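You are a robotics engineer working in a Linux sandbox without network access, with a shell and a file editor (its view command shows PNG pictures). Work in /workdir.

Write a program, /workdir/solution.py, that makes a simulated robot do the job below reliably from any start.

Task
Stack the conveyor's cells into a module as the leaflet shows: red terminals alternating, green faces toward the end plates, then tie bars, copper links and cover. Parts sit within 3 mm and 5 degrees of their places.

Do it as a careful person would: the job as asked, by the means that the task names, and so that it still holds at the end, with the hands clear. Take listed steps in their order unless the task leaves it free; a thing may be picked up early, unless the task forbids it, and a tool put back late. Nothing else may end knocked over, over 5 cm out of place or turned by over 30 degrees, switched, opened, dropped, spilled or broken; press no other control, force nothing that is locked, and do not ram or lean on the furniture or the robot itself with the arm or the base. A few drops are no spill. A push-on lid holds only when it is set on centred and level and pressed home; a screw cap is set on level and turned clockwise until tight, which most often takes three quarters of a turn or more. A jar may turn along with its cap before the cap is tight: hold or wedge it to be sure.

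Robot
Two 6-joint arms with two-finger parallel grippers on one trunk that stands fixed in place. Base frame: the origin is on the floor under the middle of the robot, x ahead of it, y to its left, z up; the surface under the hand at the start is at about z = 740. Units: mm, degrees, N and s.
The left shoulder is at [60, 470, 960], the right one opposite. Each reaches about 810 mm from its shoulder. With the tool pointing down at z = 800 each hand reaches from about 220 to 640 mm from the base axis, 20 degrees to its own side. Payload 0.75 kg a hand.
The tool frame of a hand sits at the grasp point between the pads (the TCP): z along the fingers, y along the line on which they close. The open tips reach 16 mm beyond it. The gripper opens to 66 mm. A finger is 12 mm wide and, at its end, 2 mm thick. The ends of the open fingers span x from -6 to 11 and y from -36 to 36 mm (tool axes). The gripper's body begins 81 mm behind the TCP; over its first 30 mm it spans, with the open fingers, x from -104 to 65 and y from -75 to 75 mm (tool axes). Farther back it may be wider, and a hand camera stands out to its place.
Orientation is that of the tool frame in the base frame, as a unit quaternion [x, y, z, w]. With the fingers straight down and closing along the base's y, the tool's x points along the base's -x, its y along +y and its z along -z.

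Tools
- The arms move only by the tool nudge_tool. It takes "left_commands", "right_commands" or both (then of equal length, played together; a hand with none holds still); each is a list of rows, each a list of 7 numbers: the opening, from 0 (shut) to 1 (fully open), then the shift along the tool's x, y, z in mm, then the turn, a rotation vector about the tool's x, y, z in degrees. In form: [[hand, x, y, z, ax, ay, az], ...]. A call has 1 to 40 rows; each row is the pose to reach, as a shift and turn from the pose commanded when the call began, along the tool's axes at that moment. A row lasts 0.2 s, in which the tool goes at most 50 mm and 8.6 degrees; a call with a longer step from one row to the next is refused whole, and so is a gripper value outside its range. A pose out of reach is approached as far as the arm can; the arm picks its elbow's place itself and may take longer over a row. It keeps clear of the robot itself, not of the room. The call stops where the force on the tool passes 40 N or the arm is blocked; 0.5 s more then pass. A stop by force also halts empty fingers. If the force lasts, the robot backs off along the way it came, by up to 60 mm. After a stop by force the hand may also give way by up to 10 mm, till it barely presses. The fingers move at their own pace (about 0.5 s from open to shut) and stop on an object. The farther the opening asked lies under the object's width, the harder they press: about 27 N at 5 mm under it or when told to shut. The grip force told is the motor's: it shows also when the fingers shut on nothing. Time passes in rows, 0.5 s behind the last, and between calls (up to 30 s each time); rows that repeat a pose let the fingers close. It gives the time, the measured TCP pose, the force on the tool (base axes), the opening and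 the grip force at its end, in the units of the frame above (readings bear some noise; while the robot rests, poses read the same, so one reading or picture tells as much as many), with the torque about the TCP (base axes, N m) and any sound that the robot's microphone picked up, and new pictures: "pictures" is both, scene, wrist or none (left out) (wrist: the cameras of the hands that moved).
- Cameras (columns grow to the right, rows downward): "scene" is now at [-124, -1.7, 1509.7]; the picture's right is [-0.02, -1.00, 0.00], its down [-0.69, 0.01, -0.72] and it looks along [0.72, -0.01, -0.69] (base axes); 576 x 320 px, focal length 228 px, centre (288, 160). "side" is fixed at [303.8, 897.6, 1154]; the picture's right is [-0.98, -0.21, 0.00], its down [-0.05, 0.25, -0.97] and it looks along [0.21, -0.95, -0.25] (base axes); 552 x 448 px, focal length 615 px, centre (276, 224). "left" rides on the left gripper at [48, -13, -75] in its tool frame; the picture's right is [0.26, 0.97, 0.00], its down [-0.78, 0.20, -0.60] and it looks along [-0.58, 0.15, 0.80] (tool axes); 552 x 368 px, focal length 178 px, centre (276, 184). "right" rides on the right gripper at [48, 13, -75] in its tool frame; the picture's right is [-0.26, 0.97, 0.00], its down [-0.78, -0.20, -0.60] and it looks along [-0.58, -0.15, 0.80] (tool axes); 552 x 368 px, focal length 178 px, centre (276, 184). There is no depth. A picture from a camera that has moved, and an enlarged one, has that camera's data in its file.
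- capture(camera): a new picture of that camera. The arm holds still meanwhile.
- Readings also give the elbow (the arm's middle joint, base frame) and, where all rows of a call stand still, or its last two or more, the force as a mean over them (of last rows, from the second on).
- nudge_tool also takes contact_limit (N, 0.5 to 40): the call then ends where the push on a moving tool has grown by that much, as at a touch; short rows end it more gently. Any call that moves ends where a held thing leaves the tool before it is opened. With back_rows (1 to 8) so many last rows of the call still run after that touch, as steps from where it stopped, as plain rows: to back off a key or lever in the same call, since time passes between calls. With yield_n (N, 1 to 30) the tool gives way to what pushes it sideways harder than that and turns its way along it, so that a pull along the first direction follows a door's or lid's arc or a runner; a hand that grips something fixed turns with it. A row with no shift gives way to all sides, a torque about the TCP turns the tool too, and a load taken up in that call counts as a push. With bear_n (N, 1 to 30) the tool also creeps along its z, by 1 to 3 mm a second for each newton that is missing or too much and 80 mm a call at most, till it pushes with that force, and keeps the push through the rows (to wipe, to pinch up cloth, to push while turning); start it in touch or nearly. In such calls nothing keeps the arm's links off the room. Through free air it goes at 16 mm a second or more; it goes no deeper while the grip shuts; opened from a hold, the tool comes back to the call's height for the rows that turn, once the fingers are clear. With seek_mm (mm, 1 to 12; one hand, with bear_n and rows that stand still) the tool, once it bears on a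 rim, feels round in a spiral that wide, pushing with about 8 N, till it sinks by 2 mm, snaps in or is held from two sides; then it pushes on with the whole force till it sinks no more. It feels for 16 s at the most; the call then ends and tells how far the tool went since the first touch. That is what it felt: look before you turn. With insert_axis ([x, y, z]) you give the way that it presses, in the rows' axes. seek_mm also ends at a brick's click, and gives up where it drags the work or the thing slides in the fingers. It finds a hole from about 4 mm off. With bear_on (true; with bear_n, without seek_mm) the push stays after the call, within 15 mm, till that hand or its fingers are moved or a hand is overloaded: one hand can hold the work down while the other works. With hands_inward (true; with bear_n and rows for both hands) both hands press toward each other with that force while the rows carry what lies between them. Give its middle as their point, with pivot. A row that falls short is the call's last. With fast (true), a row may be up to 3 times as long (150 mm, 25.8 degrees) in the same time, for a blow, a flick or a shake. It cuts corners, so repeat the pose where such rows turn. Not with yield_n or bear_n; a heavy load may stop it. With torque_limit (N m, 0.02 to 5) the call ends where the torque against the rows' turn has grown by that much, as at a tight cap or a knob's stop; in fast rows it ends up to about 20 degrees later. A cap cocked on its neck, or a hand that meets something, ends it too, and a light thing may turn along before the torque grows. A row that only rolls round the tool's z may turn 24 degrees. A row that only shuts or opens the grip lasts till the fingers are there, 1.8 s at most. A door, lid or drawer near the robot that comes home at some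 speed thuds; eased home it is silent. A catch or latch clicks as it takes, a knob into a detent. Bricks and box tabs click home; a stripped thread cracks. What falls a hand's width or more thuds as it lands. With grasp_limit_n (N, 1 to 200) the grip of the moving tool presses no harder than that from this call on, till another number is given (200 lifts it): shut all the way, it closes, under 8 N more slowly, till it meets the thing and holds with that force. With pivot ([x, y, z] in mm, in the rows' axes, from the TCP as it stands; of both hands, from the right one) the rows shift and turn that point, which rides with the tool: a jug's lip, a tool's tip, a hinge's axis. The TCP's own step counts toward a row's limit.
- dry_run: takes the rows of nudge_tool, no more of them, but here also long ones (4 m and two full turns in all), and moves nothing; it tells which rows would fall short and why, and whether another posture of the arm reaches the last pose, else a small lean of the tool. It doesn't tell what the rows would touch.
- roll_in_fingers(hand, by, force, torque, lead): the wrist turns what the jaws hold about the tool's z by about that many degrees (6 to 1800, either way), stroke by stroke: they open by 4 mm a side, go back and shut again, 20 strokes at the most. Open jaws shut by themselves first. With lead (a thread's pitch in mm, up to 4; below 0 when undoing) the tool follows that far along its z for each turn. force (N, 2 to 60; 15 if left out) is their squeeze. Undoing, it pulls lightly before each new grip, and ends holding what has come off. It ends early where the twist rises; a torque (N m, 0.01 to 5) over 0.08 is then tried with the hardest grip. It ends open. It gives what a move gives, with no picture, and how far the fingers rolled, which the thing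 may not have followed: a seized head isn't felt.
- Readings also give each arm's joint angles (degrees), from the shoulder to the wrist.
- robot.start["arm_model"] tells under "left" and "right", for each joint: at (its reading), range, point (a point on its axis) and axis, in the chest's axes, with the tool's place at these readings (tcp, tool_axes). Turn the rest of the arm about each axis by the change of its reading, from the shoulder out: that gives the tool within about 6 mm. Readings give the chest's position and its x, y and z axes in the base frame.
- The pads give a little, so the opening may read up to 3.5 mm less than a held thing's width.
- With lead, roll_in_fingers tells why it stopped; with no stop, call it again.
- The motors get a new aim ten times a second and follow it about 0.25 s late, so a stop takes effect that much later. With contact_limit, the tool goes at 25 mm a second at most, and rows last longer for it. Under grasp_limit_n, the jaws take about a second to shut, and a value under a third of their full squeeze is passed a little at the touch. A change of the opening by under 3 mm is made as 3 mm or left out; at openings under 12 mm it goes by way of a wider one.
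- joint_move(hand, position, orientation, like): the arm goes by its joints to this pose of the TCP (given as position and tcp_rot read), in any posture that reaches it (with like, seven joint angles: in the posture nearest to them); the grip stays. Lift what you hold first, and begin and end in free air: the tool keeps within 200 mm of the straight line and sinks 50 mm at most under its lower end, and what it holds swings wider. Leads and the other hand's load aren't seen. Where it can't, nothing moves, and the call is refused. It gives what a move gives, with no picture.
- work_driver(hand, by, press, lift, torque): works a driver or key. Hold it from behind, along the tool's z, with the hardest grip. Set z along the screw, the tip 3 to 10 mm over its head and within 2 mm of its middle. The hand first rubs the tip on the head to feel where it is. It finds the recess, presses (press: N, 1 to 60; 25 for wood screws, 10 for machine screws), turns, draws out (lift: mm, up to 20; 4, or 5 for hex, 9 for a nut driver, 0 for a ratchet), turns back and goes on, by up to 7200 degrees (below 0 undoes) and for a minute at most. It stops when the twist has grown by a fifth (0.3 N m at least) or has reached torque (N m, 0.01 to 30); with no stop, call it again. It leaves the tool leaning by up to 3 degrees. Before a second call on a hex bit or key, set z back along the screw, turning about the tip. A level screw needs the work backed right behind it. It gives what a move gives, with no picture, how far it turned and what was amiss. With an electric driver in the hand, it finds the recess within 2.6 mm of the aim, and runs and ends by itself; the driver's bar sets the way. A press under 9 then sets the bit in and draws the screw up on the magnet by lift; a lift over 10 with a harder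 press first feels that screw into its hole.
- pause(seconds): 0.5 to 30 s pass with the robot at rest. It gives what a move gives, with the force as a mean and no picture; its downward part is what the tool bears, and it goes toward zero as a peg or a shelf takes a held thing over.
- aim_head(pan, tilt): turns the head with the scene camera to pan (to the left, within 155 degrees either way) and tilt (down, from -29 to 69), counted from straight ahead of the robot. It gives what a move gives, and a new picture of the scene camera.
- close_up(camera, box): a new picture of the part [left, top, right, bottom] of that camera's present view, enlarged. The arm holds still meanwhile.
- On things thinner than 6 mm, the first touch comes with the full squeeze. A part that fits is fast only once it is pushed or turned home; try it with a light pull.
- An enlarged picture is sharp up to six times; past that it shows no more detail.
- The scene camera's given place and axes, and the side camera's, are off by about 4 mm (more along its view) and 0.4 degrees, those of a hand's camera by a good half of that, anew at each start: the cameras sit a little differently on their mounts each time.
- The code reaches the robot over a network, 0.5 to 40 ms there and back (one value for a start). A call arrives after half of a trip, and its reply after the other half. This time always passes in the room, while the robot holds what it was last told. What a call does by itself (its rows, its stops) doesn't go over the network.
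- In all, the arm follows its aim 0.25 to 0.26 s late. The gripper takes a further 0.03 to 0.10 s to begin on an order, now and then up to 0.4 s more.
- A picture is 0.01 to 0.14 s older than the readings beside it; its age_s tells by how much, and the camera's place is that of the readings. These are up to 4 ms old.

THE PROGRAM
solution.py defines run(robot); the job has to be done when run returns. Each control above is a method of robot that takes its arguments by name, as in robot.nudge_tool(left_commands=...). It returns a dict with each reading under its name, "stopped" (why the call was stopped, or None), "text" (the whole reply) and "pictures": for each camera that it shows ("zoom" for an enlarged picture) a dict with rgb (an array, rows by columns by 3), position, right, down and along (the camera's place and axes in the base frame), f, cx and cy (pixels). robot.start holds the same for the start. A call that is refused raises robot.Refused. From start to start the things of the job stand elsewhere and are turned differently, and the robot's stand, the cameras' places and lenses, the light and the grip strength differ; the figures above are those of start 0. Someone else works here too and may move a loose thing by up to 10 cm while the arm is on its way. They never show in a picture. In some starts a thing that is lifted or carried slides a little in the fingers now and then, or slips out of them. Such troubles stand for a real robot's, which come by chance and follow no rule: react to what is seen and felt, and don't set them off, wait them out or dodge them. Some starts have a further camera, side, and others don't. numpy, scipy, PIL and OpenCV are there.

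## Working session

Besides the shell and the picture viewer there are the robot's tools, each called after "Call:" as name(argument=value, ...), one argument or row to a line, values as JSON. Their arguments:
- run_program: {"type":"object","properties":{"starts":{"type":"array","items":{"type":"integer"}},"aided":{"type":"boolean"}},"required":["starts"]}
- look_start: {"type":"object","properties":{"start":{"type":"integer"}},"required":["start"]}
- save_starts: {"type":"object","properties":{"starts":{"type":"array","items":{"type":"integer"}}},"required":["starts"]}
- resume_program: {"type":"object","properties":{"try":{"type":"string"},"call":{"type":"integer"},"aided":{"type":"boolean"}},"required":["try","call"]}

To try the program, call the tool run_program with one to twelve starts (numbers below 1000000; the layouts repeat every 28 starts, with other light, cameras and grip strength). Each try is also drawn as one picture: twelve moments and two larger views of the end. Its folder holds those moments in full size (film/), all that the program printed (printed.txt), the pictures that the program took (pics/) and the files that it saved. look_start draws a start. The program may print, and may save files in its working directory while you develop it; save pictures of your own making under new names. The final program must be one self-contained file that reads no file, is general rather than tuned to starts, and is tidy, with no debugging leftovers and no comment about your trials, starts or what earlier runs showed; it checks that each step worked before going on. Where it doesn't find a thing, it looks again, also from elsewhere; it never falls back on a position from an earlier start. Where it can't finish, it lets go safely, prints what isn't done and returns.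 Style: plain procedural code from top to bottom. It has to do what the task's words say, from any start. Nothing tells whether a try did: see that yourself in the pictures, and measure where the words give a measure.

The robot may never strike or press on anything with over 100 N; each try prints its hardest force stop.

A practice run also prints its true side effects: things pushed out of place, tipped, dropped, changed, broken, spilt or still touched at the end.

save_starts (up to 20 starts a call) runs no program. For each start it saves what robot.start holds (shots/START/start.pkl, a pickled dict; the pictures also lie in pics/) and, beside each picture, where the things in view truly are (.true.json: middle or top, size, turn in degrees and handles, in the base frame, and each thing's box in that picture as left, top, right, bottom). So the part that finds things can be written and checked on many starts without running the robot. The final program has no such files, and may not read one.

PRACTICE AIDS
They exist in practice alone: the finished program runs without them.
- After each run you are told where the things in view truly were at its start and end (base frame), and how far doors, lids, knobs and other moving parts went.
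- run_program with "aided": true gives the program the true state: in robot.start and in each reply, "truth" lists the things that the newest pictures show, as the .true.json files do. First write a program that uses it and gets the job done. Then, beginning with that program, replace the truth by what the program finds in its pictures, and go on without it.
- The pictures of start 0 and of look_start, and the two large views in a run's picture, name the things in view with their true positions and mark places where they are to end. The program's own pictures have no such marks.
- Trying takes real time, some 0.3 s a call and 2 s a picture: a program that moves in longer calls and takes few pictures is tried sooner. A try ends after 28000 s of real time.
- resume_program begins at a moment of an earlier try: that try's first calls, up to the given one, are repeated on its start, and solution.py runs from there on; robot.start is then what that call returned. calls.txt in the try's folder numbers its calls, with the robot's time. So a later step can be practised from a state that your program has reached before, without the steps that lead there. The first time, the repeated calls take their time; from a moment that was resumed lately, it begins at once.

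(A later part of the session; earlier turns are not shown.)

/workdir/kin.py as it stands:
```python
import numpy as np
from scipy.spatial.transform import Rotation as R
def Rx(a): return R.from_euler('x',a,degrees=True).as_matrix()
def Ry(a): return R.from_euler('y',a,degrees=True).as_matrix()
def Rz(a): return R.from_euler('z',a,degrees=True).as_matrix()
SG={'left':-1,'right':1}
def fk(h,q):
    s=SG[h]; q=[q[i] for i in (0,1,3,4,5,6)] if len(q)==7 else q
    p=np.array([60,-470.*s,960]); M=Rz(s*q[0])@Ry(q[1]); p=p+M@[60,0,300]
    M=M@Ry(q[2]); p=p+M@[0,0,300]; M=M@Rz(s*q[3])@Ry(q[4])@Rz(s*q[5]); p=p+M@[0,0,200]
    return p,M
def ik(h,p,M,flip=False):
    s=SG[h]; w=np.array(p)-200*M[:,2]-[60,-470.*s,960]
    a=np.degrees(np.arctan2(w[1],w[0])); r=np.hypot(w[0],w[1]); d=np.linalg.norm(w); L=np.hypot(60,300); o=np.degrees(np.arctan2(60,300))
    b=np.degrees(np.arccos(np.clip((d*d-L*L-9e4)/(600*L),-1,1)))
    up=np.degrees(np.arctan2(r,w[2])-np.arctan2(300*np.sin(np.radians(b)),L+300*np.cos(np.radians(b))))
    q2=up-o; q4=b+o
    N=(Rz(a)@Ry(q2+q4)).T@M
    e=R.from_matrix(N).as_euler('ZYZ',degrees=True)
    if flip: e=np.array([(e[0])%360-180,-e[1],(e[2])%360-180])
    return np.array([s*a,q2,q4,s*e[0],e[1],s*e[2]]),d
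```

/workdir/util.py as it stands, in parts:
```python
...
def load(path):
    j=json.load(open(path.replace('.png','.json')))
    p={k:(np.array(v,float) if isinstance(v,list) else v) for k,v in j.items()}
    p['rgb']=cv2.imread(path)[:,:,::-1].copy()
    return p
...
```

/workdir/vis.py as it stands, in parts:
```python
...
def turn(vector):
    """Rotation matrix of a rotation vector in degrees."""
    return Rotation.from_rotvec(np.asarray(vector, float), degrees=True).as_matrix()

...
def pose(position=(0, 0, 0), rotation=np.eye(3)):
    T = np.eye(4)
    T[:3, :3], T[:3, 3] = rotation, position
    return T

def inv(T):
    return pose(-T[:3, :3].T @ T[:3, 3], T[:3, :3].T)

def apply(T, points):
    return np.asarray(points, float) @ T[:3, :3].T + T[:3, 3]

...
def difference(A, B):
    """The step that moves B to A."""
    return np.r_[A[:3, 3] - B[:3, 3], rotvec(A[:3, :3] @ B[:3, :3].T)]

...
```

```bash
cd /workdir; cat > cal2.py <<'EOF'
from dev import *
import kin
from kin import Rx,Ry,Rz,SG
def chain(h,q):
    s=SG[h]; p=np.array([60,-470.*s,960]); M=np.eye(3); P=[];A=[]
    for ax,a,link in ((s*Z,q[0],(0,0,0)),(Y,q[1],(60,0,300)),(Y,q[2],(0,0,300)),(s*Z,q[3],(0,0,0)),(Y,q[4],(0,0,0)),(s*Z,q[5],(0,0,200))):
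        P.append(p); A.append(M@ax); M=M@turn(ax*a); p=p+M@link
    return pose(p,M),np.array(P),np.array(A)
def torques(h,q):
    T,P,A=chain(h,q); ms=[((P[1]+P[2])/2,1.5,2),((P[2]+P[3])/2,1.0,3),(apply(T,[0,0,-140]),1.0,6)]
    t=np.zeros(6)
    for c,m,n in ms: t[:n]+=(np.cross(c-P[:n],-9.81e-3*m*Z)*A[:n]).sum(1)
    return t
if __name__=='__main__':
  for s in (0,2,3,16):
    D=pickle.load(open(f'tmp/cal{s}.pkl','rb'))
    for h in ('right','left'):
        d=[x for x in D if x[1]==h and x[5]>.55]
        Q=np.array([np.array(x[2][h+'_joint angles'])[[0,1,3,4,5,6]] for x in d])
        tool=[pose(x[2][h+'_position'],Rotation.from_quat(x[2][h+'_tcp_rot']).as_matrix()) for x in d]
        mount=[inv(t)@x[3] for t,x in zip(tool,d)]; mount=pose(np.mean([m[:3,3] for m in mount],0),Rotation.from_matrix([m[:3,:3] for m in mount]).mean().as_matrix())
        tool=[x[3]@inv(mount) for x in d]
        tq=np.array([torques(h,q) for q in Q]); ch=[chain(h,q) for q in Q]
        Js=[np.r_[np.cross(A,T[:3,3]-P).T*np.pi/180,A.T] for T,P,A in ch]
        E=np.array([difference(x[4]@inv(mount),t) for x,t in zip(d,tool)])
        if s==0: print(mount.round(4))
        print('==',s,h,len(d),'raw rms',np.sqrt((E**2).mean(0)))
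        W=np.r_[1,1,1,4,4,4]
        for name in('off','off+comp'):
            A=[]
            for J,t,T in zip(Js,tq,tool):
                Mt=np.kron(np.eye(2),T[:3,:3]); cols=[J,Mt,np.eye(6)[:,:3]]
                if name!='off': cols.append(J*t)
                A.append(np.hstack(cols))
            A=np.array(A); sig=np.r_[[3]*6,[3]*3,[.5]*3,[1]*3,[2]*6][:A.shape[2]]
            AA=np.vstack([(A*W[:,None]).reshape(-1,A.shape[2]),np.diag(1/sig)]); x=np.linalg.lstsq(AA,np.r_[(E*W).ravel(),np.zeros(len(sig))],rcond=None)[0]
            res=E-A@x; print(name,'rms',np.sqrt((res**2).mean(0)),'\n   off',x[:6],'mount',x[6:12],'w',x[12:15],'comp',x[15:])
        if s==0 and h=='right':
            for dd,r,J,t,q in zip(d,res,Js,tq,Q): print(dd[0],r,np.linalg.solve(J,r),t[[1,2,3,4]],round(dd[5],2))
EOF
python3 cal2.py
```

```text
[[ -0.26  -0.78  -0.58  47.95]
 [  0.97  -0.21  -0.15  12.87]
 [ -0.    -0.6    0.8  -74.92]
 [  0.     0.     0.     1.  ]]
== 0 right 34 raw rms [2.07 2.56 1.59 2.7  0.59 0.47]
off rms [0.96 0.85 1.17 0.22 0.33 0.18] 
   off [-0.8  -0.53  0.92  2.48 -2.02 -1.52] mount [ 2.17  1.05  0.26  0.01 -0.08 -0.04] w [-0.75 -2.53  0.52] comp []
off+comp rms [0.97 0.83 1.14 0.22 0.33 0.18] 
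   off [-0.78 -0.99  0.72  2.45 -1.96 -1.49] mount [ 2.11  1.11  1.07 -0.03 -0.06 -0.04] w [-0.17 -2.24  0.27] comp [-0.    0.03  0.08  0.32  0.45  0.  ]
cal [-1.42 -0.11 -0.16 -0.01 -0.5   0.12] [ 0.21 -0.56  1.01 -0.31 -0.84  0.15] [10.28  4.3   0.   -0.01] 0.8
cal [-1.52  0.73 -1.46 -0.04 -0.54 -0.18] [ 0.39 -0.38  0.73 -0.27 -0.82  0.67] [ 5.41  4.09  0.   -0.02] 0.73
cal [-1.33 -0.63  0.66  0.06 -0.28  0.01] [ 0.07 -0.76  1.27 -0.12 -0.76  0.06] [11.15  4.4  -0.   -0.01] 0.82
rev [-1.72  0.06  0.71 -0.1  -0.46 -0.02] [ 0.25 -0.78  1.29 -0.35 -0.82  0.26] [11.16  4.4  -0.   -0.01] 0.83
rev [-0.34 -0.15  0.18  0.07 -0.05  0.  ] [-0.   -0.21  0.35  0.02 -0.22 -0.  ] [11.16  4.4  -0.   -0.01] 0.82
rev [ 0.11  0.33 -0.08 -0.19  0.09 -0.03] [ 0.06  0.3  -0.54 -0.1   0.42  0.09] [11.16  4.4   0.   -0.01] 0.81
rev [-0.51 -0.27  0.2  -0.08 -0.09 -0.11] [ 0.05 -0.22  0.37 -0.12 -0.17  0.16] [11.17  4.4   0.   -0.01] 0.84
cal [ 1.44 -0.25 -1.06  0.17  0.06  0.02] [-0.26  0.25 -0.1   0.33 -0.25 -0.41] [6.27 4.17 0.08 0.19] 0.6
cal [ 0.23 -0.41  1.15  0.07  0.1   0.27] [-0.18 -0.12 -0.09  0.44  0.2  -0.71] [6.98 4.25 0.02 0.23] 0.67
cal [ 2.2   0.53  0.54 -0.24  0.59 -0.29] [-0.1   0.68 -1.13  0.05  1.08  0.17] [ 7.38  3.87 -0.   -0.01] 0.87
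cal [ 1.19  0.16 -0.94 -0.01  0.17 -0.21] [-0.09  0.36 -0.38  0.08  0.17  0.1 ] [ 8.77  4.24 -0.   -0.01] 0.73
cal [-0.13  0.8  -1.91 -0.22 -0.48  0.09] [ 0.31  0.06  0.34 -0.51 -0.72  0.51] [7.8  3.69 0.   0.01] 0.66
cal [-0.55 -1.1   0.83  0.03  0.26  0.31] [-0.18 -0.23  0.14  0.48  0.14 -0.76] [8.28 4.1  0.08 0.15] 0.61
rev [-0.04 -0.66  1.24  0.06  0.29  0.32] [-0.21 -0.17 -0.06  0.59  0.25 -0.9 ] [8.23 4.05 0.08 0.15] 0.62
rev [-0.51 -0.95  0.96  0.2   0.07  0.29] [-0.15 -0.34  0.34  0.38 -0.2  -0.61] [8.35 4.12 0.08 0.15] 0.6
rev [0.19 0.37 0.62 0.11 0.17 0.23] [-0.1   0.   -0.16  0.4   0.11 -0.56] [8.34 4.11 0.08 0.15] 0.6
rev [-0.01 -0.33  1.51  0.02  0.3   0.25] [-0.17 -0.12 -0.2   0.54  0.39 -0.77] [8.32 4.1  0.08 0.15] 0.61
cal [ 0.85 -0.29 -0.03  0.04  0.22 -0.01] [-0.16  0.21 -0.34  0.17  0.29 -0.2 ] [ 9.48  4.2   0.   -0.01] 0.78
cal [-0.02 -0.09 -0.77  0.13 -0.14  0.06] [-0.02 -0.09  0.31  0.02 -0.41 -0.09] [ 9.47  4.18  0.   -0.01] 0.66
cal [-0.44 -0.11  0.07  0.11 -0.05  0.23] [ 0.   -0.15  0.23  0.05 -0.19 -0.24] [ 8.8   4.13  0.   -0.02] 0.62
cal [ 2.38 -0.64 -1.02  0.07  0.35 -0.02] [-0.28  0.61 -0.76  0.2   0.44 -0.32] [ 8.63  4.16  0.   -0.02] 0.81
cal [-0.82  0.24 -0.82 -0.3  -0.33 -0.2 ] [ 0.23 -0.19  0.48 -0.42 -0.46  0.57] [ 9.44  4.17 -0.   -0.01] 0.68
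cal [ 0.12 -0.78 -0.31  0.15  0.04  0.03] [-0.12 -0.14  0.31  0.15 -0.25 -0.16] [10.84  4.35  0.05  0.03] 0.81
rev [ 0.6  -0.86 -0.11  0.16  0.14  0.  ] [-0.19 -0.02  0.05  0.23 -0.05 -0.24] [10.84  4.35  0.05  0.03] 0.81
rev [-0.32 -0.27 -0.52  0.14  0.08  0.05] [-0.06 -0.1   0.28  0.17 -0.21 -0.12] [10.89  4.36  0.05  0.03] 0.8
rev [ 0.02 -0.34 -0.31  0.09  0.06  0.07] [-0.07 -0.05  0.14  0.12 -0.12 -0.15] [10.88  4.35  0.05  0.03] 0.83
rev [ 0.21 -0.54 -0.42  0.14  0.17 -0.01] [-0.14  0.01  0.05  0.22 -0.03 -0.17] [10.88  4.35  0.05  0.02] 0.81
cal [-1.43  2.38  1.64 -0.66 -0.16 -0.49] [ 0.81 -0.1  -0.2  -0.81  0.46  1.6 ] [6.54 4.11 0.01 0.03] 0.73
cal [-0.8   0.78 -0.67 -0.06 -0.34 -0.03] [ 0.34  0.06  0.21 -0.66 -0.09  0.89] [6.27 3.87 0.21 0.05] 0.77
cal [-0.57  0.03 -2.51 -0.1  -0.44  0.03] [ 0.22  0.    0.58 -0.34 -0.95  0.39] [ 5.73  3.58  0.   -0.01] 0.58
cal [ 0.32  1.77  0.28 -0.37  0.2  -0.33] [ 0.27  0.43 -0.7  -0.21  0.64  0.67] [ 8.08  4.13 -0.   -0.01] 0.78
cal [ 1.35  0.98 -0.   -0.2   0.27 -0.14] [ 0.03  0.4  -0.71 -0.23  0.61  0.4 ] [ 7.87  4.07 -0.05  0.21] 0.8
cal [ 0.55 -2.27  3.84  0.71  1.07  0.08] [-1.08 -0.22 -0.6   1.42  1.4  -1.97] [ 5.91  3.62 -0.    0.01] 0.62
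cal [ 0.54 -0.34 -1.06  0.08 -0.05  0.14] [-0.09  0.08  0.08  0.05 -0.24 -0.24] [ 9.26  4.13 -0.   -0.01] 0.65
[[  0.26  -0.78  -0.58  47.7 ]
 [  0.97   0.21   0.15 -12.5 ]
 [ -0.    -0.6    0.8  -74.77]
 [  0.     0.     0.     1.  ]]
== 0 left 34 raw rms [1.54 2.05 0.85 1.05 1.51 1.7 ]
off rms [0.25 0.26 0.26 0.11 0.11 0.08] 
   off [-0.85 -0.08 -0.01  2.08  0.45  0.33] mount [ 1.03  0.38 -0.03 -0.48  0.23 -0.01] w [ 0.68  0.8  -0.29] comp []
off+comp rms [0.23 0.29 0.25 0.11 0.09 0.08] 
   off [-0.85  0.15 -0.86  2.09  0.38  0.32] mount [ 1.06  0.42 -0.3  -0.5   0.24 -0.01] w [ 0.41  0.98 -0.1 ] comp [ 0.   -0.02  0.19 -0.46  0.3   0.  ]
== 2 right 34 raw rms [1.79 1.2  1.22 0.57 0.57 2.92]
off rms [1.2  0.75 1.01 0.19 0.42 0.17] 
   off [ 0.02 -0.37  0.48 -0.3  -0.26  3.03] mount [ 0.91  0.38  0.33  0.03 -0.08  0.09] w [ 2.58  0.76 -0.44] comp []
off+comp rms [1.2  0.74 1.04 0.19 0.39 0.18] 
   off [ 0.02 -0.76  0.55 -0.32 -0.16  3.03] mount [ 0.85  0.4   1.52  0.01 -0.08  0.09] w [ 2.76  0.91 -0.36] comp [-0.    0.03 -0.02  0.77  1.31 -0.  ]
== 2 left 34 raw rms [1.03 1.14 2.75 0.83 0.81 2.56]
off rms [0.28 0.23 0.34 0.1  0.08 0.07] 
   off [ 0.39  0.09  0.08 -1.15 -0.16 -1.94] mount [ 1.51  0.44 -3.8   0.06  0.22  0.05] w [-0.33 -0.66  0.1 ] comp []
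off+comp rms [0.29 0.23 0.34 0.1  0.08 0.07] 
   off [ 0.39  0.12 -0.42 -1.15 -0.17 -1.94] mount [ 1.5   0.45 -3.77  0.06  0.22  0.05] w [-0.34 -0.65  0.16] comp [ 0.   -0.    0.12 -0.04  0.12  0.  ]
== 3 right 34 raw rms [3.4  7.53 3.36 1.17 2.9  0.76]
off rms [1.03 0.79 1.56 0.27 0.47 0.15] 
   off [-1.25 -0.41  0.41  2.7   1.86 -1.78] mount [ 3.84  2.55  1.6  -0.04  0.03 -0.05] w [ 6.23 -0.64 -0.9 ] comp []
off+comp rms [1.02 0.73 1.57 0.28 0.41 0.18] 
   off [-1.24 -0.88  0.73  2.67  2.03 -1.8 ] mount [ 3.76  2.55  3.47 -0.04  0.03 -0.05] w [ 6.29 -0.48 -0.62] comp [-0.    0.03 -0.09  1.55  1.95 -0.  ]
== 3 left 34 raw rms [1.25 5.29 2.47 1.28 2.88 1.58]
off rms [0.4  0.32 0.38 0.14 0.13 0.08] 
   off [ 0.96  0.26 -0.15 -2.94 -1.4   0.08] mount [ 0.12 -0.12  0.49 -0.14  0.17 -0.01] w [-4.2  -2.6  -0.09] comp []
off+comp rms [0.39 0.34 0.36 0.14 0.13 0.09] 
   off [ 0.96  0.16 -0.93 -2.93 -1.39  0.08] mount [ 0.12 -0.18  0.91 -0.14  0.18 -0.01] w [-3.99 -2.74  0.03] comp [0.   0.   0.19 0.6  0.21 0.  ]
== 16 right 34 raw rms [3.28 2.09 2.24 0.59 0.72 1.84]
off rms [1.05 0.98 0.84 0.23 0.36 0.19] 
   off [-0.01 -0.56  0.9  -0.32 -0.75  1.97] mount [-0.18  3.99  1.59 -0.19 -0.25  0.07] w [ 0.88 -0.19 -0.28] comp []
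off+comp rms [1.03 0.92 0.84 0.24 0.33 0.2 ] 
   off [ 0.02 -1.32  0.63 -0.36 -0.67  1.99] mount [-0.22  3.99  3.2  -0.21 -0.22  0.06] w [ 1.82  0.18 -0.43] comp [ 0.    0.04  0.12  1.07  0.77 -0.  ]
== 16 left 34 raw rms [3.93 6.45 4.17 4.37 0.54 2.81]
off rms [0.37 0.54 0.78 0.12 0.12 0.08] 
   off [ 0.9   0.64 -0.48 -3.74  2.22 -1.  ] mount [-1.18  1.88  0.54 -0.07  0.13  0.03] w [ 4.66 -2.56 -0.02] comp []
off+comp rms [0.43 0.67 0.58 0.13 0.08 0.07] 
   off [ 0.92  1.59  0.02 -3.75  2.16 -0.97] mount [-1.13  1.96 -0.11 -0.06  0.13  0.03] w [ 3.4  -1.66  0.55] comp [-0.   -0.07 -0.19  0.01 -0.41 -0.  ]
```

```bash
cd /workdir && ls -la && wc -l *.py
```

```text
total 104
drwxr-xr-x  7 agent agent  4096 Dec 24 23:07 .
drwxr-xr-x 22 root  root   4096 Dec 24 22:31 ..
-rw-r--r--  1 agent agent  4159 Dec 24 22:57 ba0.py
-rw-r--r--  1 agent agent  1809 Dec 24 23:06 cal1.py
-rw-r--r--  1 agent agent  2313 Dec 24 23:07 cal2.py
-rw-r--r--  1 agent agent  2925 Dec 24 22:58 dev.py
-rw-r--r--  1 agent agent  1387 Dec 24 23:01 g2.py
-rw-r--r--  1 agent agent  2023 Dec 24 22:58 g_base.py
-rw-r--r--  1 agent agent  4666 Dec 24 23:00 g_parts.py
-rw-r--r--  1 agent agent  1142 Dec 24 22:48 kin.py
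-rw-r--r--  1 agent agent  4582 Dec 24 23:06 models.py
-rw-r--r--  1 agent agent   619 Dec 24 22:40 mont.py
drwxr-xr-x  2 agent agent  4096 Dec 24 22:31 pics
drwxr-xr-x 23 agent agent  4096 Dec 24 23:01 runs
drwxr-xr-x 30 agent agent  4096 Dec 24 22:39 shots
-rw-r--r--  1 agent agent  2515 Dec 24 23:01 solution.py
drwxr-xr-x  3 agent agent  4096 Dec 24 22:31 start0
drwxr-xr-x  2 agent agent  4096 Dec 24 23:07 tmp
-rw-r--r--  1 agent agent  1480 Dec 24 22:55 util.py
-rw-r--r--  1 agent agent 11694 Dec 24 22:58 vis.py
   39 ba0.py
   33 cal1.py
   39 cal2.py
   55 dev.py
   21 g2.py
   30 g_base.py
   67 g_parts.py
   21 kin.py
   79 models.py
   13 mont.py
   38 solution.py
   28 util.py
  235 vis.py
  698 total
```

```bash
cd /workdir && cat vis.py models.py kin.py
```

```text
import numpy as np, cv2
from scipy.spatial.transform import Rotation

X, Y, Z = np.eye(3)

def turn(vector):
    """Rotation matrix of a rotation vector in degrees."""
    return Rotation.from_rotvec(np.asarray(vector, float), degrees=True).as_matrix()

def rotvec(matrix):
    return Rotation.from_matrix(matrix).as_rotvec(degrees=True)

def pose(position=(0, 0, 0), rotation=np.eye(3)):
    T = np.eye(4)
    T[:3, :3], T[:3, 3] = rotation, position
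    return T

def inv(T):
    return pose(-T[:3, :3].T @ T[:3, 3], T[:3, :3].T)

def apply(T, points):
    return np.asarray(points, float) @ T[:3, :3].T + T[:3, 3]

def moved(T, step):
    """T shifted by step[:3] and turned about its own origin by step[3:], both in base axes."""
    return pose(T[:3, 3] + step[:3], turn(step[3:]) @ T[:3, :3])

def difference(A, B):
    """The step that moves B to A."""
    return np.r_[A[:3, 3] - B[:3, 3], rotvec(A[:3, :3] @ B[:3, :3].T)]

def lever(arm):
    """Maps a step about one point to the same step about the point that lies `arm` from it."""
    A = np.eye(6)
    A[:3, 3:] = np.cross(np.eye(3), arm).T * np.pi / 180
    return A

def unit(v):
    v = np.asarray(v, float)
    return v / np.maximum(np.linalg.norm(v, axis=-1, keepdims=True), 1e-9)

def project(pic, points):
    local = apply(inv(pic['pose']), points)
    return pic['centre'] + pic['f'] * local[..., :2] / np.maximum(local[..., 2:], 1e-3)

def rays(pic, pixels):
    flat = (np.asarray(pixels, float) - pic['centre']) / pic['f']
    return np.concatenate([flat, np.ones(flat.shape[:-1] + (1,))], -1) @ pic['pose'][:3, :3].T

def on_level(pic, pixels, z):
    d, eye = rays(pic, pixels), pic['pose'][:3, 3]
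    return eye + d * ((z - eye[2]) / d[..., 2:])

def as_picture(p):
    axes = np.stack([p['right'], p['down'], p['along']], 1)
    u, _, v = np.linalg.svd(axes)
    return {'rgb': p['rgb'], 'f': p['f'], 'centre': np.array([p['cx'], p['cy']]) - 0.5, 'pose': pose(p['position'], u @ v),
            'smooth': cv2.GaussianBlur(p['rgb'].astype(np.float32), (0, 0), 0.8)}

# Edge samples are rows of: point, tangent, outward direction, the normals of the two faces, colour step, weight.
ANY = (0, 0, 0)

def line(a, b, out, normal1, normal2, colour, spacing, weight=1.0, margin=1.0):
    a, b = np.array(a, float), np.array(b, float)
    length = np.linalg.norm(b - a)
    count = max(int(round((length - 2 * margin) / spacing)), 1)
    at = margin + (np.arange(count) + 0.5) / count * (length - 2 * margin)
    rest = np.r_[unit(b - a), unit(out), normal1, normal2, unit(colour), weight]
    return np.c_[a + at[:, None] * unit(b - a), np.tile(rest, (count, 1))]

def box(lo, hi, colour, spacing, bevel=0.0, weight=1.0, foot=False):
    """The edges of a box; those round its foot only if asked for."""
    ends, rows = np.array([lo, hi], float), []
    for k in range(3):
        i, j = (k + 1) % 3, (k + 2) % 3
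        for si in (0, 1):
            for sj in (0, 1):
                n1, n2 = np.eye(3)[i] * (2 * si - 1), np.eye(3)[j] * (2 * sj - 1)
                if foot or min(n1[2], n2[2]) >= 0:
                    a = np.zeros(3)
                    a[i], a[j], a[k] = ends[si, i], ends[sj, j], ends[0, k]
                    a -= 0.3 * bevel * (n1 + n2)
                    rows.append(line(a, a + np.eye(3)[k] * (ends[1, k] - ends[0, k]), n1 + n2, n1, n2, colour, spacing, weight, 1 + bevel))
    return np.vstack(rows)

def patch(corners, normal, colour, spacing, weight=1.0):
    """The outline of a flat convex patch of colour."""
    corners, rows = np.array(corners, float), []
    for a, b in zip(corners, np.roll(corners, -1, 0)):
        out = np.cross(b - a, normal)
        rows.append(line(a, b, out * np.sign(out @ (a - corners.mean(0))), normal, normal, colour, spacing, weight))
    return np.vstack(rows)

def rectangle(x0, x1, y0, y1, z, colour, spacing, weight=1.0):
    return patch([(x0, y0, z), (x1, y0, z), (x1, y1, z), (x0, y1, z)], Z, colour, spacing, weight)

def ring(centre, radius, colour, count=16, weight=1.0, normal=Z, across=X):
    a = np.arange(count)[:, None] * 2 * np.pi / count
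    out = np.cos(a) * across + np.sin(a) * np.cross(normal, across)
    return np.c_[centre + radius * out, np.cross(normal, out), out, np.tile(np.r_[normal, normal, unit(colour), weight], (count, 1))]

def hole(centre, radius, depth, colour, count=16, weight=1.0):
    """The outline of what is seen through an upright hole: parts of its upper and lower rims."""
    rows = []
    for z, up in ((0, Z), (-depth, -Z)):
        rim = ring(np.array(centre, float) + z * Z, radius, colour, count, weight)
        rim[:, 6:9] *= -1
        rim[:, 9:12], rim[:, 12:15] = up, rim[:, 6:9]
        rows.append(rim)
    return np.vstack(rows)

def rod(base, radius, height, colour, spacing, axis=Z, across=X, weight=1.0, sides=24):
    """The flanks of a round rod."""
    rows, step = [], 2 * np.pi / sides
    radial = lambda a: np.cos(a) * across + np.sin(a) * np.cross(axis, across)
    for a in np.arange(sides) * step:
        start = np.array(base, float) + radius * radial(a)
        rows.append(line(start, start + height * axis, radial(a), radial(a - step / 2), radial(a + step / 2), colour, spacing, weight))
    return np.vstack(rows)

def placed(edges, T):
    out = edges.copy()
    out[:, :15] = (edges[:, :15].reshape(-1, 3) @ T[:3, :3].T).reshape(-1, 15)
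    out[:, :3] += T[:3, 3]
    return out

def hidden(eye, points, solids):
    """Which points lie behind one of the solids, each a pose with an array of boxes."""
    blocked = np.zeros(len(points), bool)
    for T, boxes in solids:
        start = apply(inv(T), eye)
        way = apply(inv(T), points) - start
        way[np.abs(way) < 1e-9] = 1e-9
        t = (np.asarray(boxes, float)[None] - start) / way[:, None, None]
        enter, leave = t.min(2).max(2), t.max(2).min(2)
        blocked |= ((enter < leave) & (enter < 1) & (leave > 0)).any(1)
    return blocked

def visible_edges(pic, edges, T, solids):
    """Picks the edge samples in view; gives their rows, pixels, outward normals and sensitivity to a step of T."""
    e, eye = placed(edges, T), pic['pose'][:3, 3]
    view = unit(eye - e[:, :3])
    face1, face2 = (view * e[:, 9:12]).sum(1), (view * e[:, 12:15]).sum(1)
    flat = (e[:, 9:12] * e[:, 12:15]).sum(1) > 0.999
    keep = np.where(flat, face1 > 0.2, face1 * face2 < 0) & (np.abs((view * e[:, 3:6]).sum(1)) < 0.96)
    uv, size = project(pic, e[:, :3]), np.array(pic['rgb'].shape[1::-1])
    keep &= (uv > 3).all(1) & (uv < size - 4).all(1) & (-view @ pic['pose'][:3, 2] > 0.1)
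    index = np.flatnonzero(keep)
    if 'mask' in pic:
        index = index[~pic['mask'][uv[index, 1].astype(int), uv[index, 0].astype(int)]]
    index = index[~hidden(eye, e[index, :3] + 0.9 * e[index, 6:9] + 0.6 * view[index], solids)]
    e, uv = e[index], uv[index]
    along = unit(project(pic, e[:, :3] + 0.1 * e[:, 3:6]) - uv)
    normal = along[:, ::-1] * [1, -1]
    normal *= np.sign((normal * (project(pic, e[:, :3] + 0.1 * e[:, 6:9]) - uv)).sum(1))[:, None]
    local = apply(inv(pic['pose']), e[:, :3])
    slope = np.c_[normal, -(normal * local[:, :2]).sum(1) / local[:, 2]] * (pic['f'] / local[:, 2:]) @ pic['pose'][:3, :3].T
    return index, uv, normal, np.c_[slope, np.cross(e[:, :3] - T[:3, 3], slope) * np.pi / 180]

def edge_strength(pic, uv, normal, colour, reach):
    """How well the colour step of each sample shows at each pixel of its normal, from 0 to 1."""
    offsets = np.arange(-reach - 1, reach + 2)[None, :, None]
    def profile(side):
        at = (uv[:, None] + offsets * normal[:, None] + side * (normal[:, ::-1] * [1, -1])[:, None]).astype(np.float32)
        return cv2.remap(pic['smooth'], at[..., 0], at[..., 1], cv2.INTER_LINEAR, borderMode=cv2.BORDER_REPLICATE)
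    left, right = profile(-1), profile(1)
    both = left + right
    step, cross = (both[:, :-2] - both[:, 2:]) / 4, (left - right)[:, 1:-1] / 2
    signed = colour.any(1)[:, None]
    value = np.where(signed, np.einsum('nsc,nc->ns', step, colour), np.linalg.norm(step, axis=2))
    value = np.maximum(value - 0.4 * np.where(signed, np.abs(np.einsum('nsc,nc->ns', cross, colour)), np.linalg.norm(cross, axis=2)), 0)
    return value / (value + 6)

def find_edges(pics, edges, T, solids, reach):
    found = []
    for pic in pics:
        index, uv, normal, J = visible_edges(pic, edges, T, solids)
        if len(index):
            found.append((J, edges[index, 18], edge_strength(pic, uv, normal, edges[index, 15:18], reach)))
    return [np.concatenate(column) for column in zip(*found)] if found else None

def peaks(strength):
    """Strength at the local maxima, 0 elsewhere, and their places to a fraction of a pixel."""
    a, b, c = strength[:, :-2], strength[:, 1:-1], strength[:, 2:]
    top = (b > a) & (b >= c) & (b > 0.2)
    place = np.arange(b.shape[1]) - b.shape[1] // 2 + np.where(top, 0.5 * (a - c) / np.minimum(a - 2 * b + c, -1e-6), 0)
    return np.where(top, b, 0), place

def settle(J, weight, height, place, step, pull, precision, widths):
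    """Robust least squares of a step against the nearest strong edges. Gives step, score and information."""
    rows = np.arange(len(J))
    for width in widths:
        miss = place - (J @ step)[:, None]
        merit = height ** 2 * np.exp(-0.5 * (miss / width) ** 2)
        best = merit.argmax(1)
        w = weight * merit[rows, best] / max(width, 1.0) ** 2
        information = (J.T * w) @ J
        step = np.linalg.solve(information + precision, (J.T * w) @ place[rows, best] + precision @ pull)
    near = np.exp(-0.5 * (miss[rows, best] / 1.5) ** 2)
    return step, (weight * height[rows, best] * near).sum(), information, (weight * near * (height[rows, best] > 0)).sum() / weight.sum()

def fit(pics, model, guess, spread, others=()):
    """Fits a model's pose to the edges in the pictures, near a guess with the covariance `spread`.
    Gives the pose, the share of its edges that were found, and the information that the pictures held."""
    edges, boxes = model
    precision, T = np.linalg.inv(spread), guess
    root = np.linalg.cholesky(spread)
    draws = np.random.default_rng(0).normal(size=(1500, 6)) @ root.T
    for scale in (1.0, 0.3, 0, 0):
        solids = [(T, boxes), *others]
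        found = find_edges(pics, edges, T, solids, 6)
        if found is None:
            return guess, 0.0, np.zeros((6, 6))
        J, weight, strength = found
        pull, starts, blur = difference(guess, T), [np.zeros(6)], 1.5
        sway = scale * np.median(np.linalg.norm(J @ root, axis=1))
        if sway > 1.2:
            reach = int(min(3.5 * sway + 6, 120))
            J, weight, strength = find_edges(pics, edges, T, solids, reach)
            blur = max(1.5, sway / 4)
            some = np.arange(0, len(J), len(J) // 400 + 1)
            wide = cv2.dilate(strength[some], np.ones((1, 2 * int(blur / 2) + 1)))
            wide = cv2.GaussianBlur(wide, (0, 1), blur)
            at = np.clip(np.rint(J[some] @ (scale * draws.T)).astype(int) + reach, 0, 2 * reach)
            score = weight[some] @ np.take_along_axis(wide, at, 1)
            starts += list(scale * draws[np.argsort(-score)[:6]])
        height, place = peaks(strength)
        widths = np.r_[np.geomspace(1.5 * blur, 1.2, 6), 1.0, 1.0]
        results = [settle(J, weight, height, place, s, pull, precision, widths) for s in starts]
        step, _, information, share = max(results, key=lambda r: r[1] - 0.5 * (r[0] - pull) @ precision @ (r[0] - pull))
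        T = moved(T, step)
    return T, share, information

def spread(shift, tilt, yaw=None):
    return np.diag(np.r_[np.broadcast_to(shift, 3), tilt, tilt, tilt if yaw is None else yaw] ** 2.0)
from vis import *
DARK, LIGHT, RED, BLUE = (-1, -1, -1), (1, 1, 1), (1, -0.7, -0.7), (-1, -0.1, 0.6)
TEAL, GREEN, COPPER, ORANGE = (-1, 1, 0.6), (-1, 0.3, -0.7), (1, 0, -1), (1, -0.1, -1)
TABLE, FLOOR, PITCH, PLATE_Y = 740.0, 22.0, 26.9, 117.0

def span(sign, a, b):
    return min(sign * a, sign * b), max(sign * a, sign * b)

def base_model():
    """The fixture; its origin lies on the table under the middle of the module."""
    boxes = [((-101.3, -149.5, 0), (101.3, 178.6, 12)), ((-74, -144.3, 12), (74, 174.5, FLOOR))]
    edges = [box(*boxes[1], TEAL, 5, foot=True)]
    for s in (-1, 1):
        x0, x1 = span(s, 75, 83.2)
        for y0, y1 in ((-PLATE_Y + 13.5, PLATE_Y - 13.5), (PLATE_Y + 13.5, 174.5)):
            boxes.append(((x0, y0, 12), (x1, y1, 34.2)))
            edges.append(box(*boxes[-1], GREEN, 5, 1))
        for y in (-PLATE_Y, PLATE_Y):
            for (x0, x1), y0, y1 in ((span(s, 76.2, 88.4), -13.5, -3.7), (span(s, 76.2, 88.4), 3.7, 13.5), (span(s, 88.4, 96.4), -13.5, 13.5)):
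                boxes.append(((x0, y + y0, 12), (x1, y + y1, 61.3)))
                edges.append(box(*boxes[-1], DARK, 3, 1.5))
    for k in range(8):
        y = (k - 3.5) * 26.82
        corners = [(-83.3, y + dy, z) for dy, z in ((-8.1, 16.8), (8.1, 16.8), (8.1, 31.7), (-8.1, 31.7))]
        edges.append(patch(corners, -X, (0.3, -1, -0.1) if k % 2 else (1, -0.6, -0.2), 3, 0.6 if k % 2 else 1))
    return np.vstack(edges), np.array(boxes)

def cell_model():
    """Origin under the middle, x toward the red terminal."""
    boxes = [((-74, -13, 0), (74, 13, 91.2))]
    edges = [box(*boxes[0], BLUE, 5, 1.2, foot=True),
             rectangle(14.4, 32.2, -8.7, 8.7, 91.2, (1, 1, 0.3), 2.5), rectangle(-11.7, 11.7, -7, 7, 91.2, (-1, 0, 0.5), 2.5)]
    for s in (-1, 1):
        x0, x1 = span(s, 39.6, 72.5)
        boxes += [((x0, -12.1, 91.2), (x1, 12.1, 93.5)), ((56 * s - 9.2, -8.7, 93.5), (56 * s + 9.2, 8.7, 95.5)),
                  ((56 * s - 2.9, -2.9, 95.5), (56 * s + 2.9, 2.9, 103.5))]
        edges += [box(*boxes[-3], RED if s > 0 else DARK, 2.5, 0.5, foot=True),
                  box(*boxes[-2], (-0.2, 1, 1) if s > 0 else LIGHT, 2.5, 0.3, foot=True)]
    return np.vstack(edges), np.array(boxes)

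def plate_model():
    """Origin under the middle, x along it."""
    boxes = [((-74, -9, 0), (74, 9, 92)), ((74, -3, 0), (86, 3, 60)), ((-86, -3, 0), (-74, 3, 60)), ((-11.3, -3.9, 92), (11.3, 3.9, 124))]
    edges = [box(*boxes[0], ANY, 5, 0.3, 0.7, True), box(*boxes[1], ANY, 4, 1, 0.7, True), box(*boxes[2], ANY, 4, 1, 0.7, True), box(*boxes[3], ANY, 2.5, 2, 0.7)]
    for s in (-1, 1):
        boxes.append(((26 * s - 2.6, -2.6, 92), (26 * s + 2.6, 2.6, 108)))
        edges += [rod((26 * s, 0, 92), 2.9, 14, ANY, 3, weight=0.5), ring(np.array((0, 3.9 * s, 112)), 3.15, DARK, 12, normal=s * Y),
                  rectangle(37 * s, 53 * s, -6, 6, 92, DARK, 2), rectangle(56 * s, 70 * s, -6, 6, 92, DARK, 2),
                  line((-74, 9 * s, 92), (74, 9 * s, 92), s * Y, Z, Z, ANY, 5, 0.7)]
    return np.vstack(edges), np.array(boxes)

def bar_model():
    boxes = [((-128, -7.8, 0), (128, 7.8, 10))]
    edges = [box(*boxes[0], DARK, 3, foot=True)] + [ring(np.array((s * 117.2, 0, 10)), 4, ANY, weight=0.5) for s in (-1, 1)]
    return np.vstack(edges), np.array(boxes)

def link_model():
    sheet = box((-24.5, -10, 0), (24.5, 10, 1.6), COPPER, 1.5, 0.3, foot=True)
    edges = [sheet[np.abs(sheet[:, 0]) > 5]]
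    for s in (-1, 1):
        arch = ring(np.array((0, 10 * s, 5.4)), 5, COPPER, 24, normal=s * Y)
        arch = arch[arch[:, 2] > 5.5]
        arch[:, 12:15], arch[:, 6:9] = arch[:, 6:9], unit(arch[:, 6:9] + s * Y)
        edges += [hole((13.45 * s, 0, 1.6), 4.5, 1.6, COPPER, 24), arch]
    return np.vstack(edges), np.array([((-4.8, -10, 0), (4.8, 10, 8)), ((-3, -10, 0), (3, 10, 10))])

def cover_model():
    boxes = [((-40.4, -9.2, 23.6), (40.4, 9.2, 42))]
    edges = [box(*boxes[0], ORANGE, 3, 2, foot=True), box((-133.9, -76.2, 22.5), (133.9, 76.2, 23.6), ORANGE, 5, foot=True),
             rectangle(-130.3, 130.3, -72.6, 72.6, 23.6, (-1, 0.1, 1), 5)]
    for s in (-1, 1):
        for u in (-1, 1):
            (x0, x1), (y0, y1) = span(s, 110.9, 124.5), span(u, 40.4, 76.3)
            boxes.append(((x0, y0, 0), (x1, y1, 21)))
            edges.append(box(*boxes[-1], ORANGE, 3, 0.5, 0.7, True))
    return np.vstack(edges), np.array(boxes)

BASE, CELL, PLATE, BAR, LINK, COVER = base_model(), cell_model(), plate_model(), bar_model(), link_model(), cover_model()
NO_BOX = np.array([((0, 0, -1e4), (1, 1, 1 - 1e4))])
import numpy as np
from scipy.spatial.transform import Rotation as R
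def Rx(a): return R.from_euler('x',a,degrees=True).as_matrix()
def Ry(a): return R.from_euler('y',a,degrees=True).as_matrix()
def Rz(a): return R.from_euler('z',a,degrees=True).as_matrix()
SG={'left':-1,'right':1}
def fk(h,q):
    s=SG[h]; q=[q[i] for i in (0,1,3,4,5,6)] if len(q)==7 else q
    p=np.array([60,-470.*s,960]); M=Rz(s*q[0])@Ry(q[1]); p=p+M@[60,0,300]
    M=M@Ry(q[2]); p=p+M@[0,0,300]; M=M@Rz(s*q[3])@Ry(q[4])@Rz(s*q[5]); p=p+M@[0,0,200]
    return p,M
def ik(h,p,M,flip=False):
    s=SG[h]; w=np.array(p)-200*M[:,2]-[60,-470.*s,960]
    a=np.degrees(np.arctan2(w[1],w[0])); r=np.hypot(w[0],w[1]); d=np.linalg.norm(w); L=np.hypot(60,300); o=np.degrees(np.arctan2(60,300))
    b=np.degrees(np.arccos(np.clip((d*d-L*L-9e4)/(600*L),-1,1)))
    up=np.degrees(np.arctan2(r,w[2])-np.arctan2(300*np.sin(np.radians(b)),L+300*np.cos(np.radians(b))))
    q2=up-o; q4=b+o
    N=(Rz(a)@Ry(q2+q4)).T@M
    e=R.from_matrix(N).as_euler('ZYZ',degrees=True)
    if flip: e=np.array([(e[0])%360-180,-e[1],(e[2])%360-180])
    return np.array([s*a,q2,q4,s*e[0],e[1],s*e[2]]),d
```

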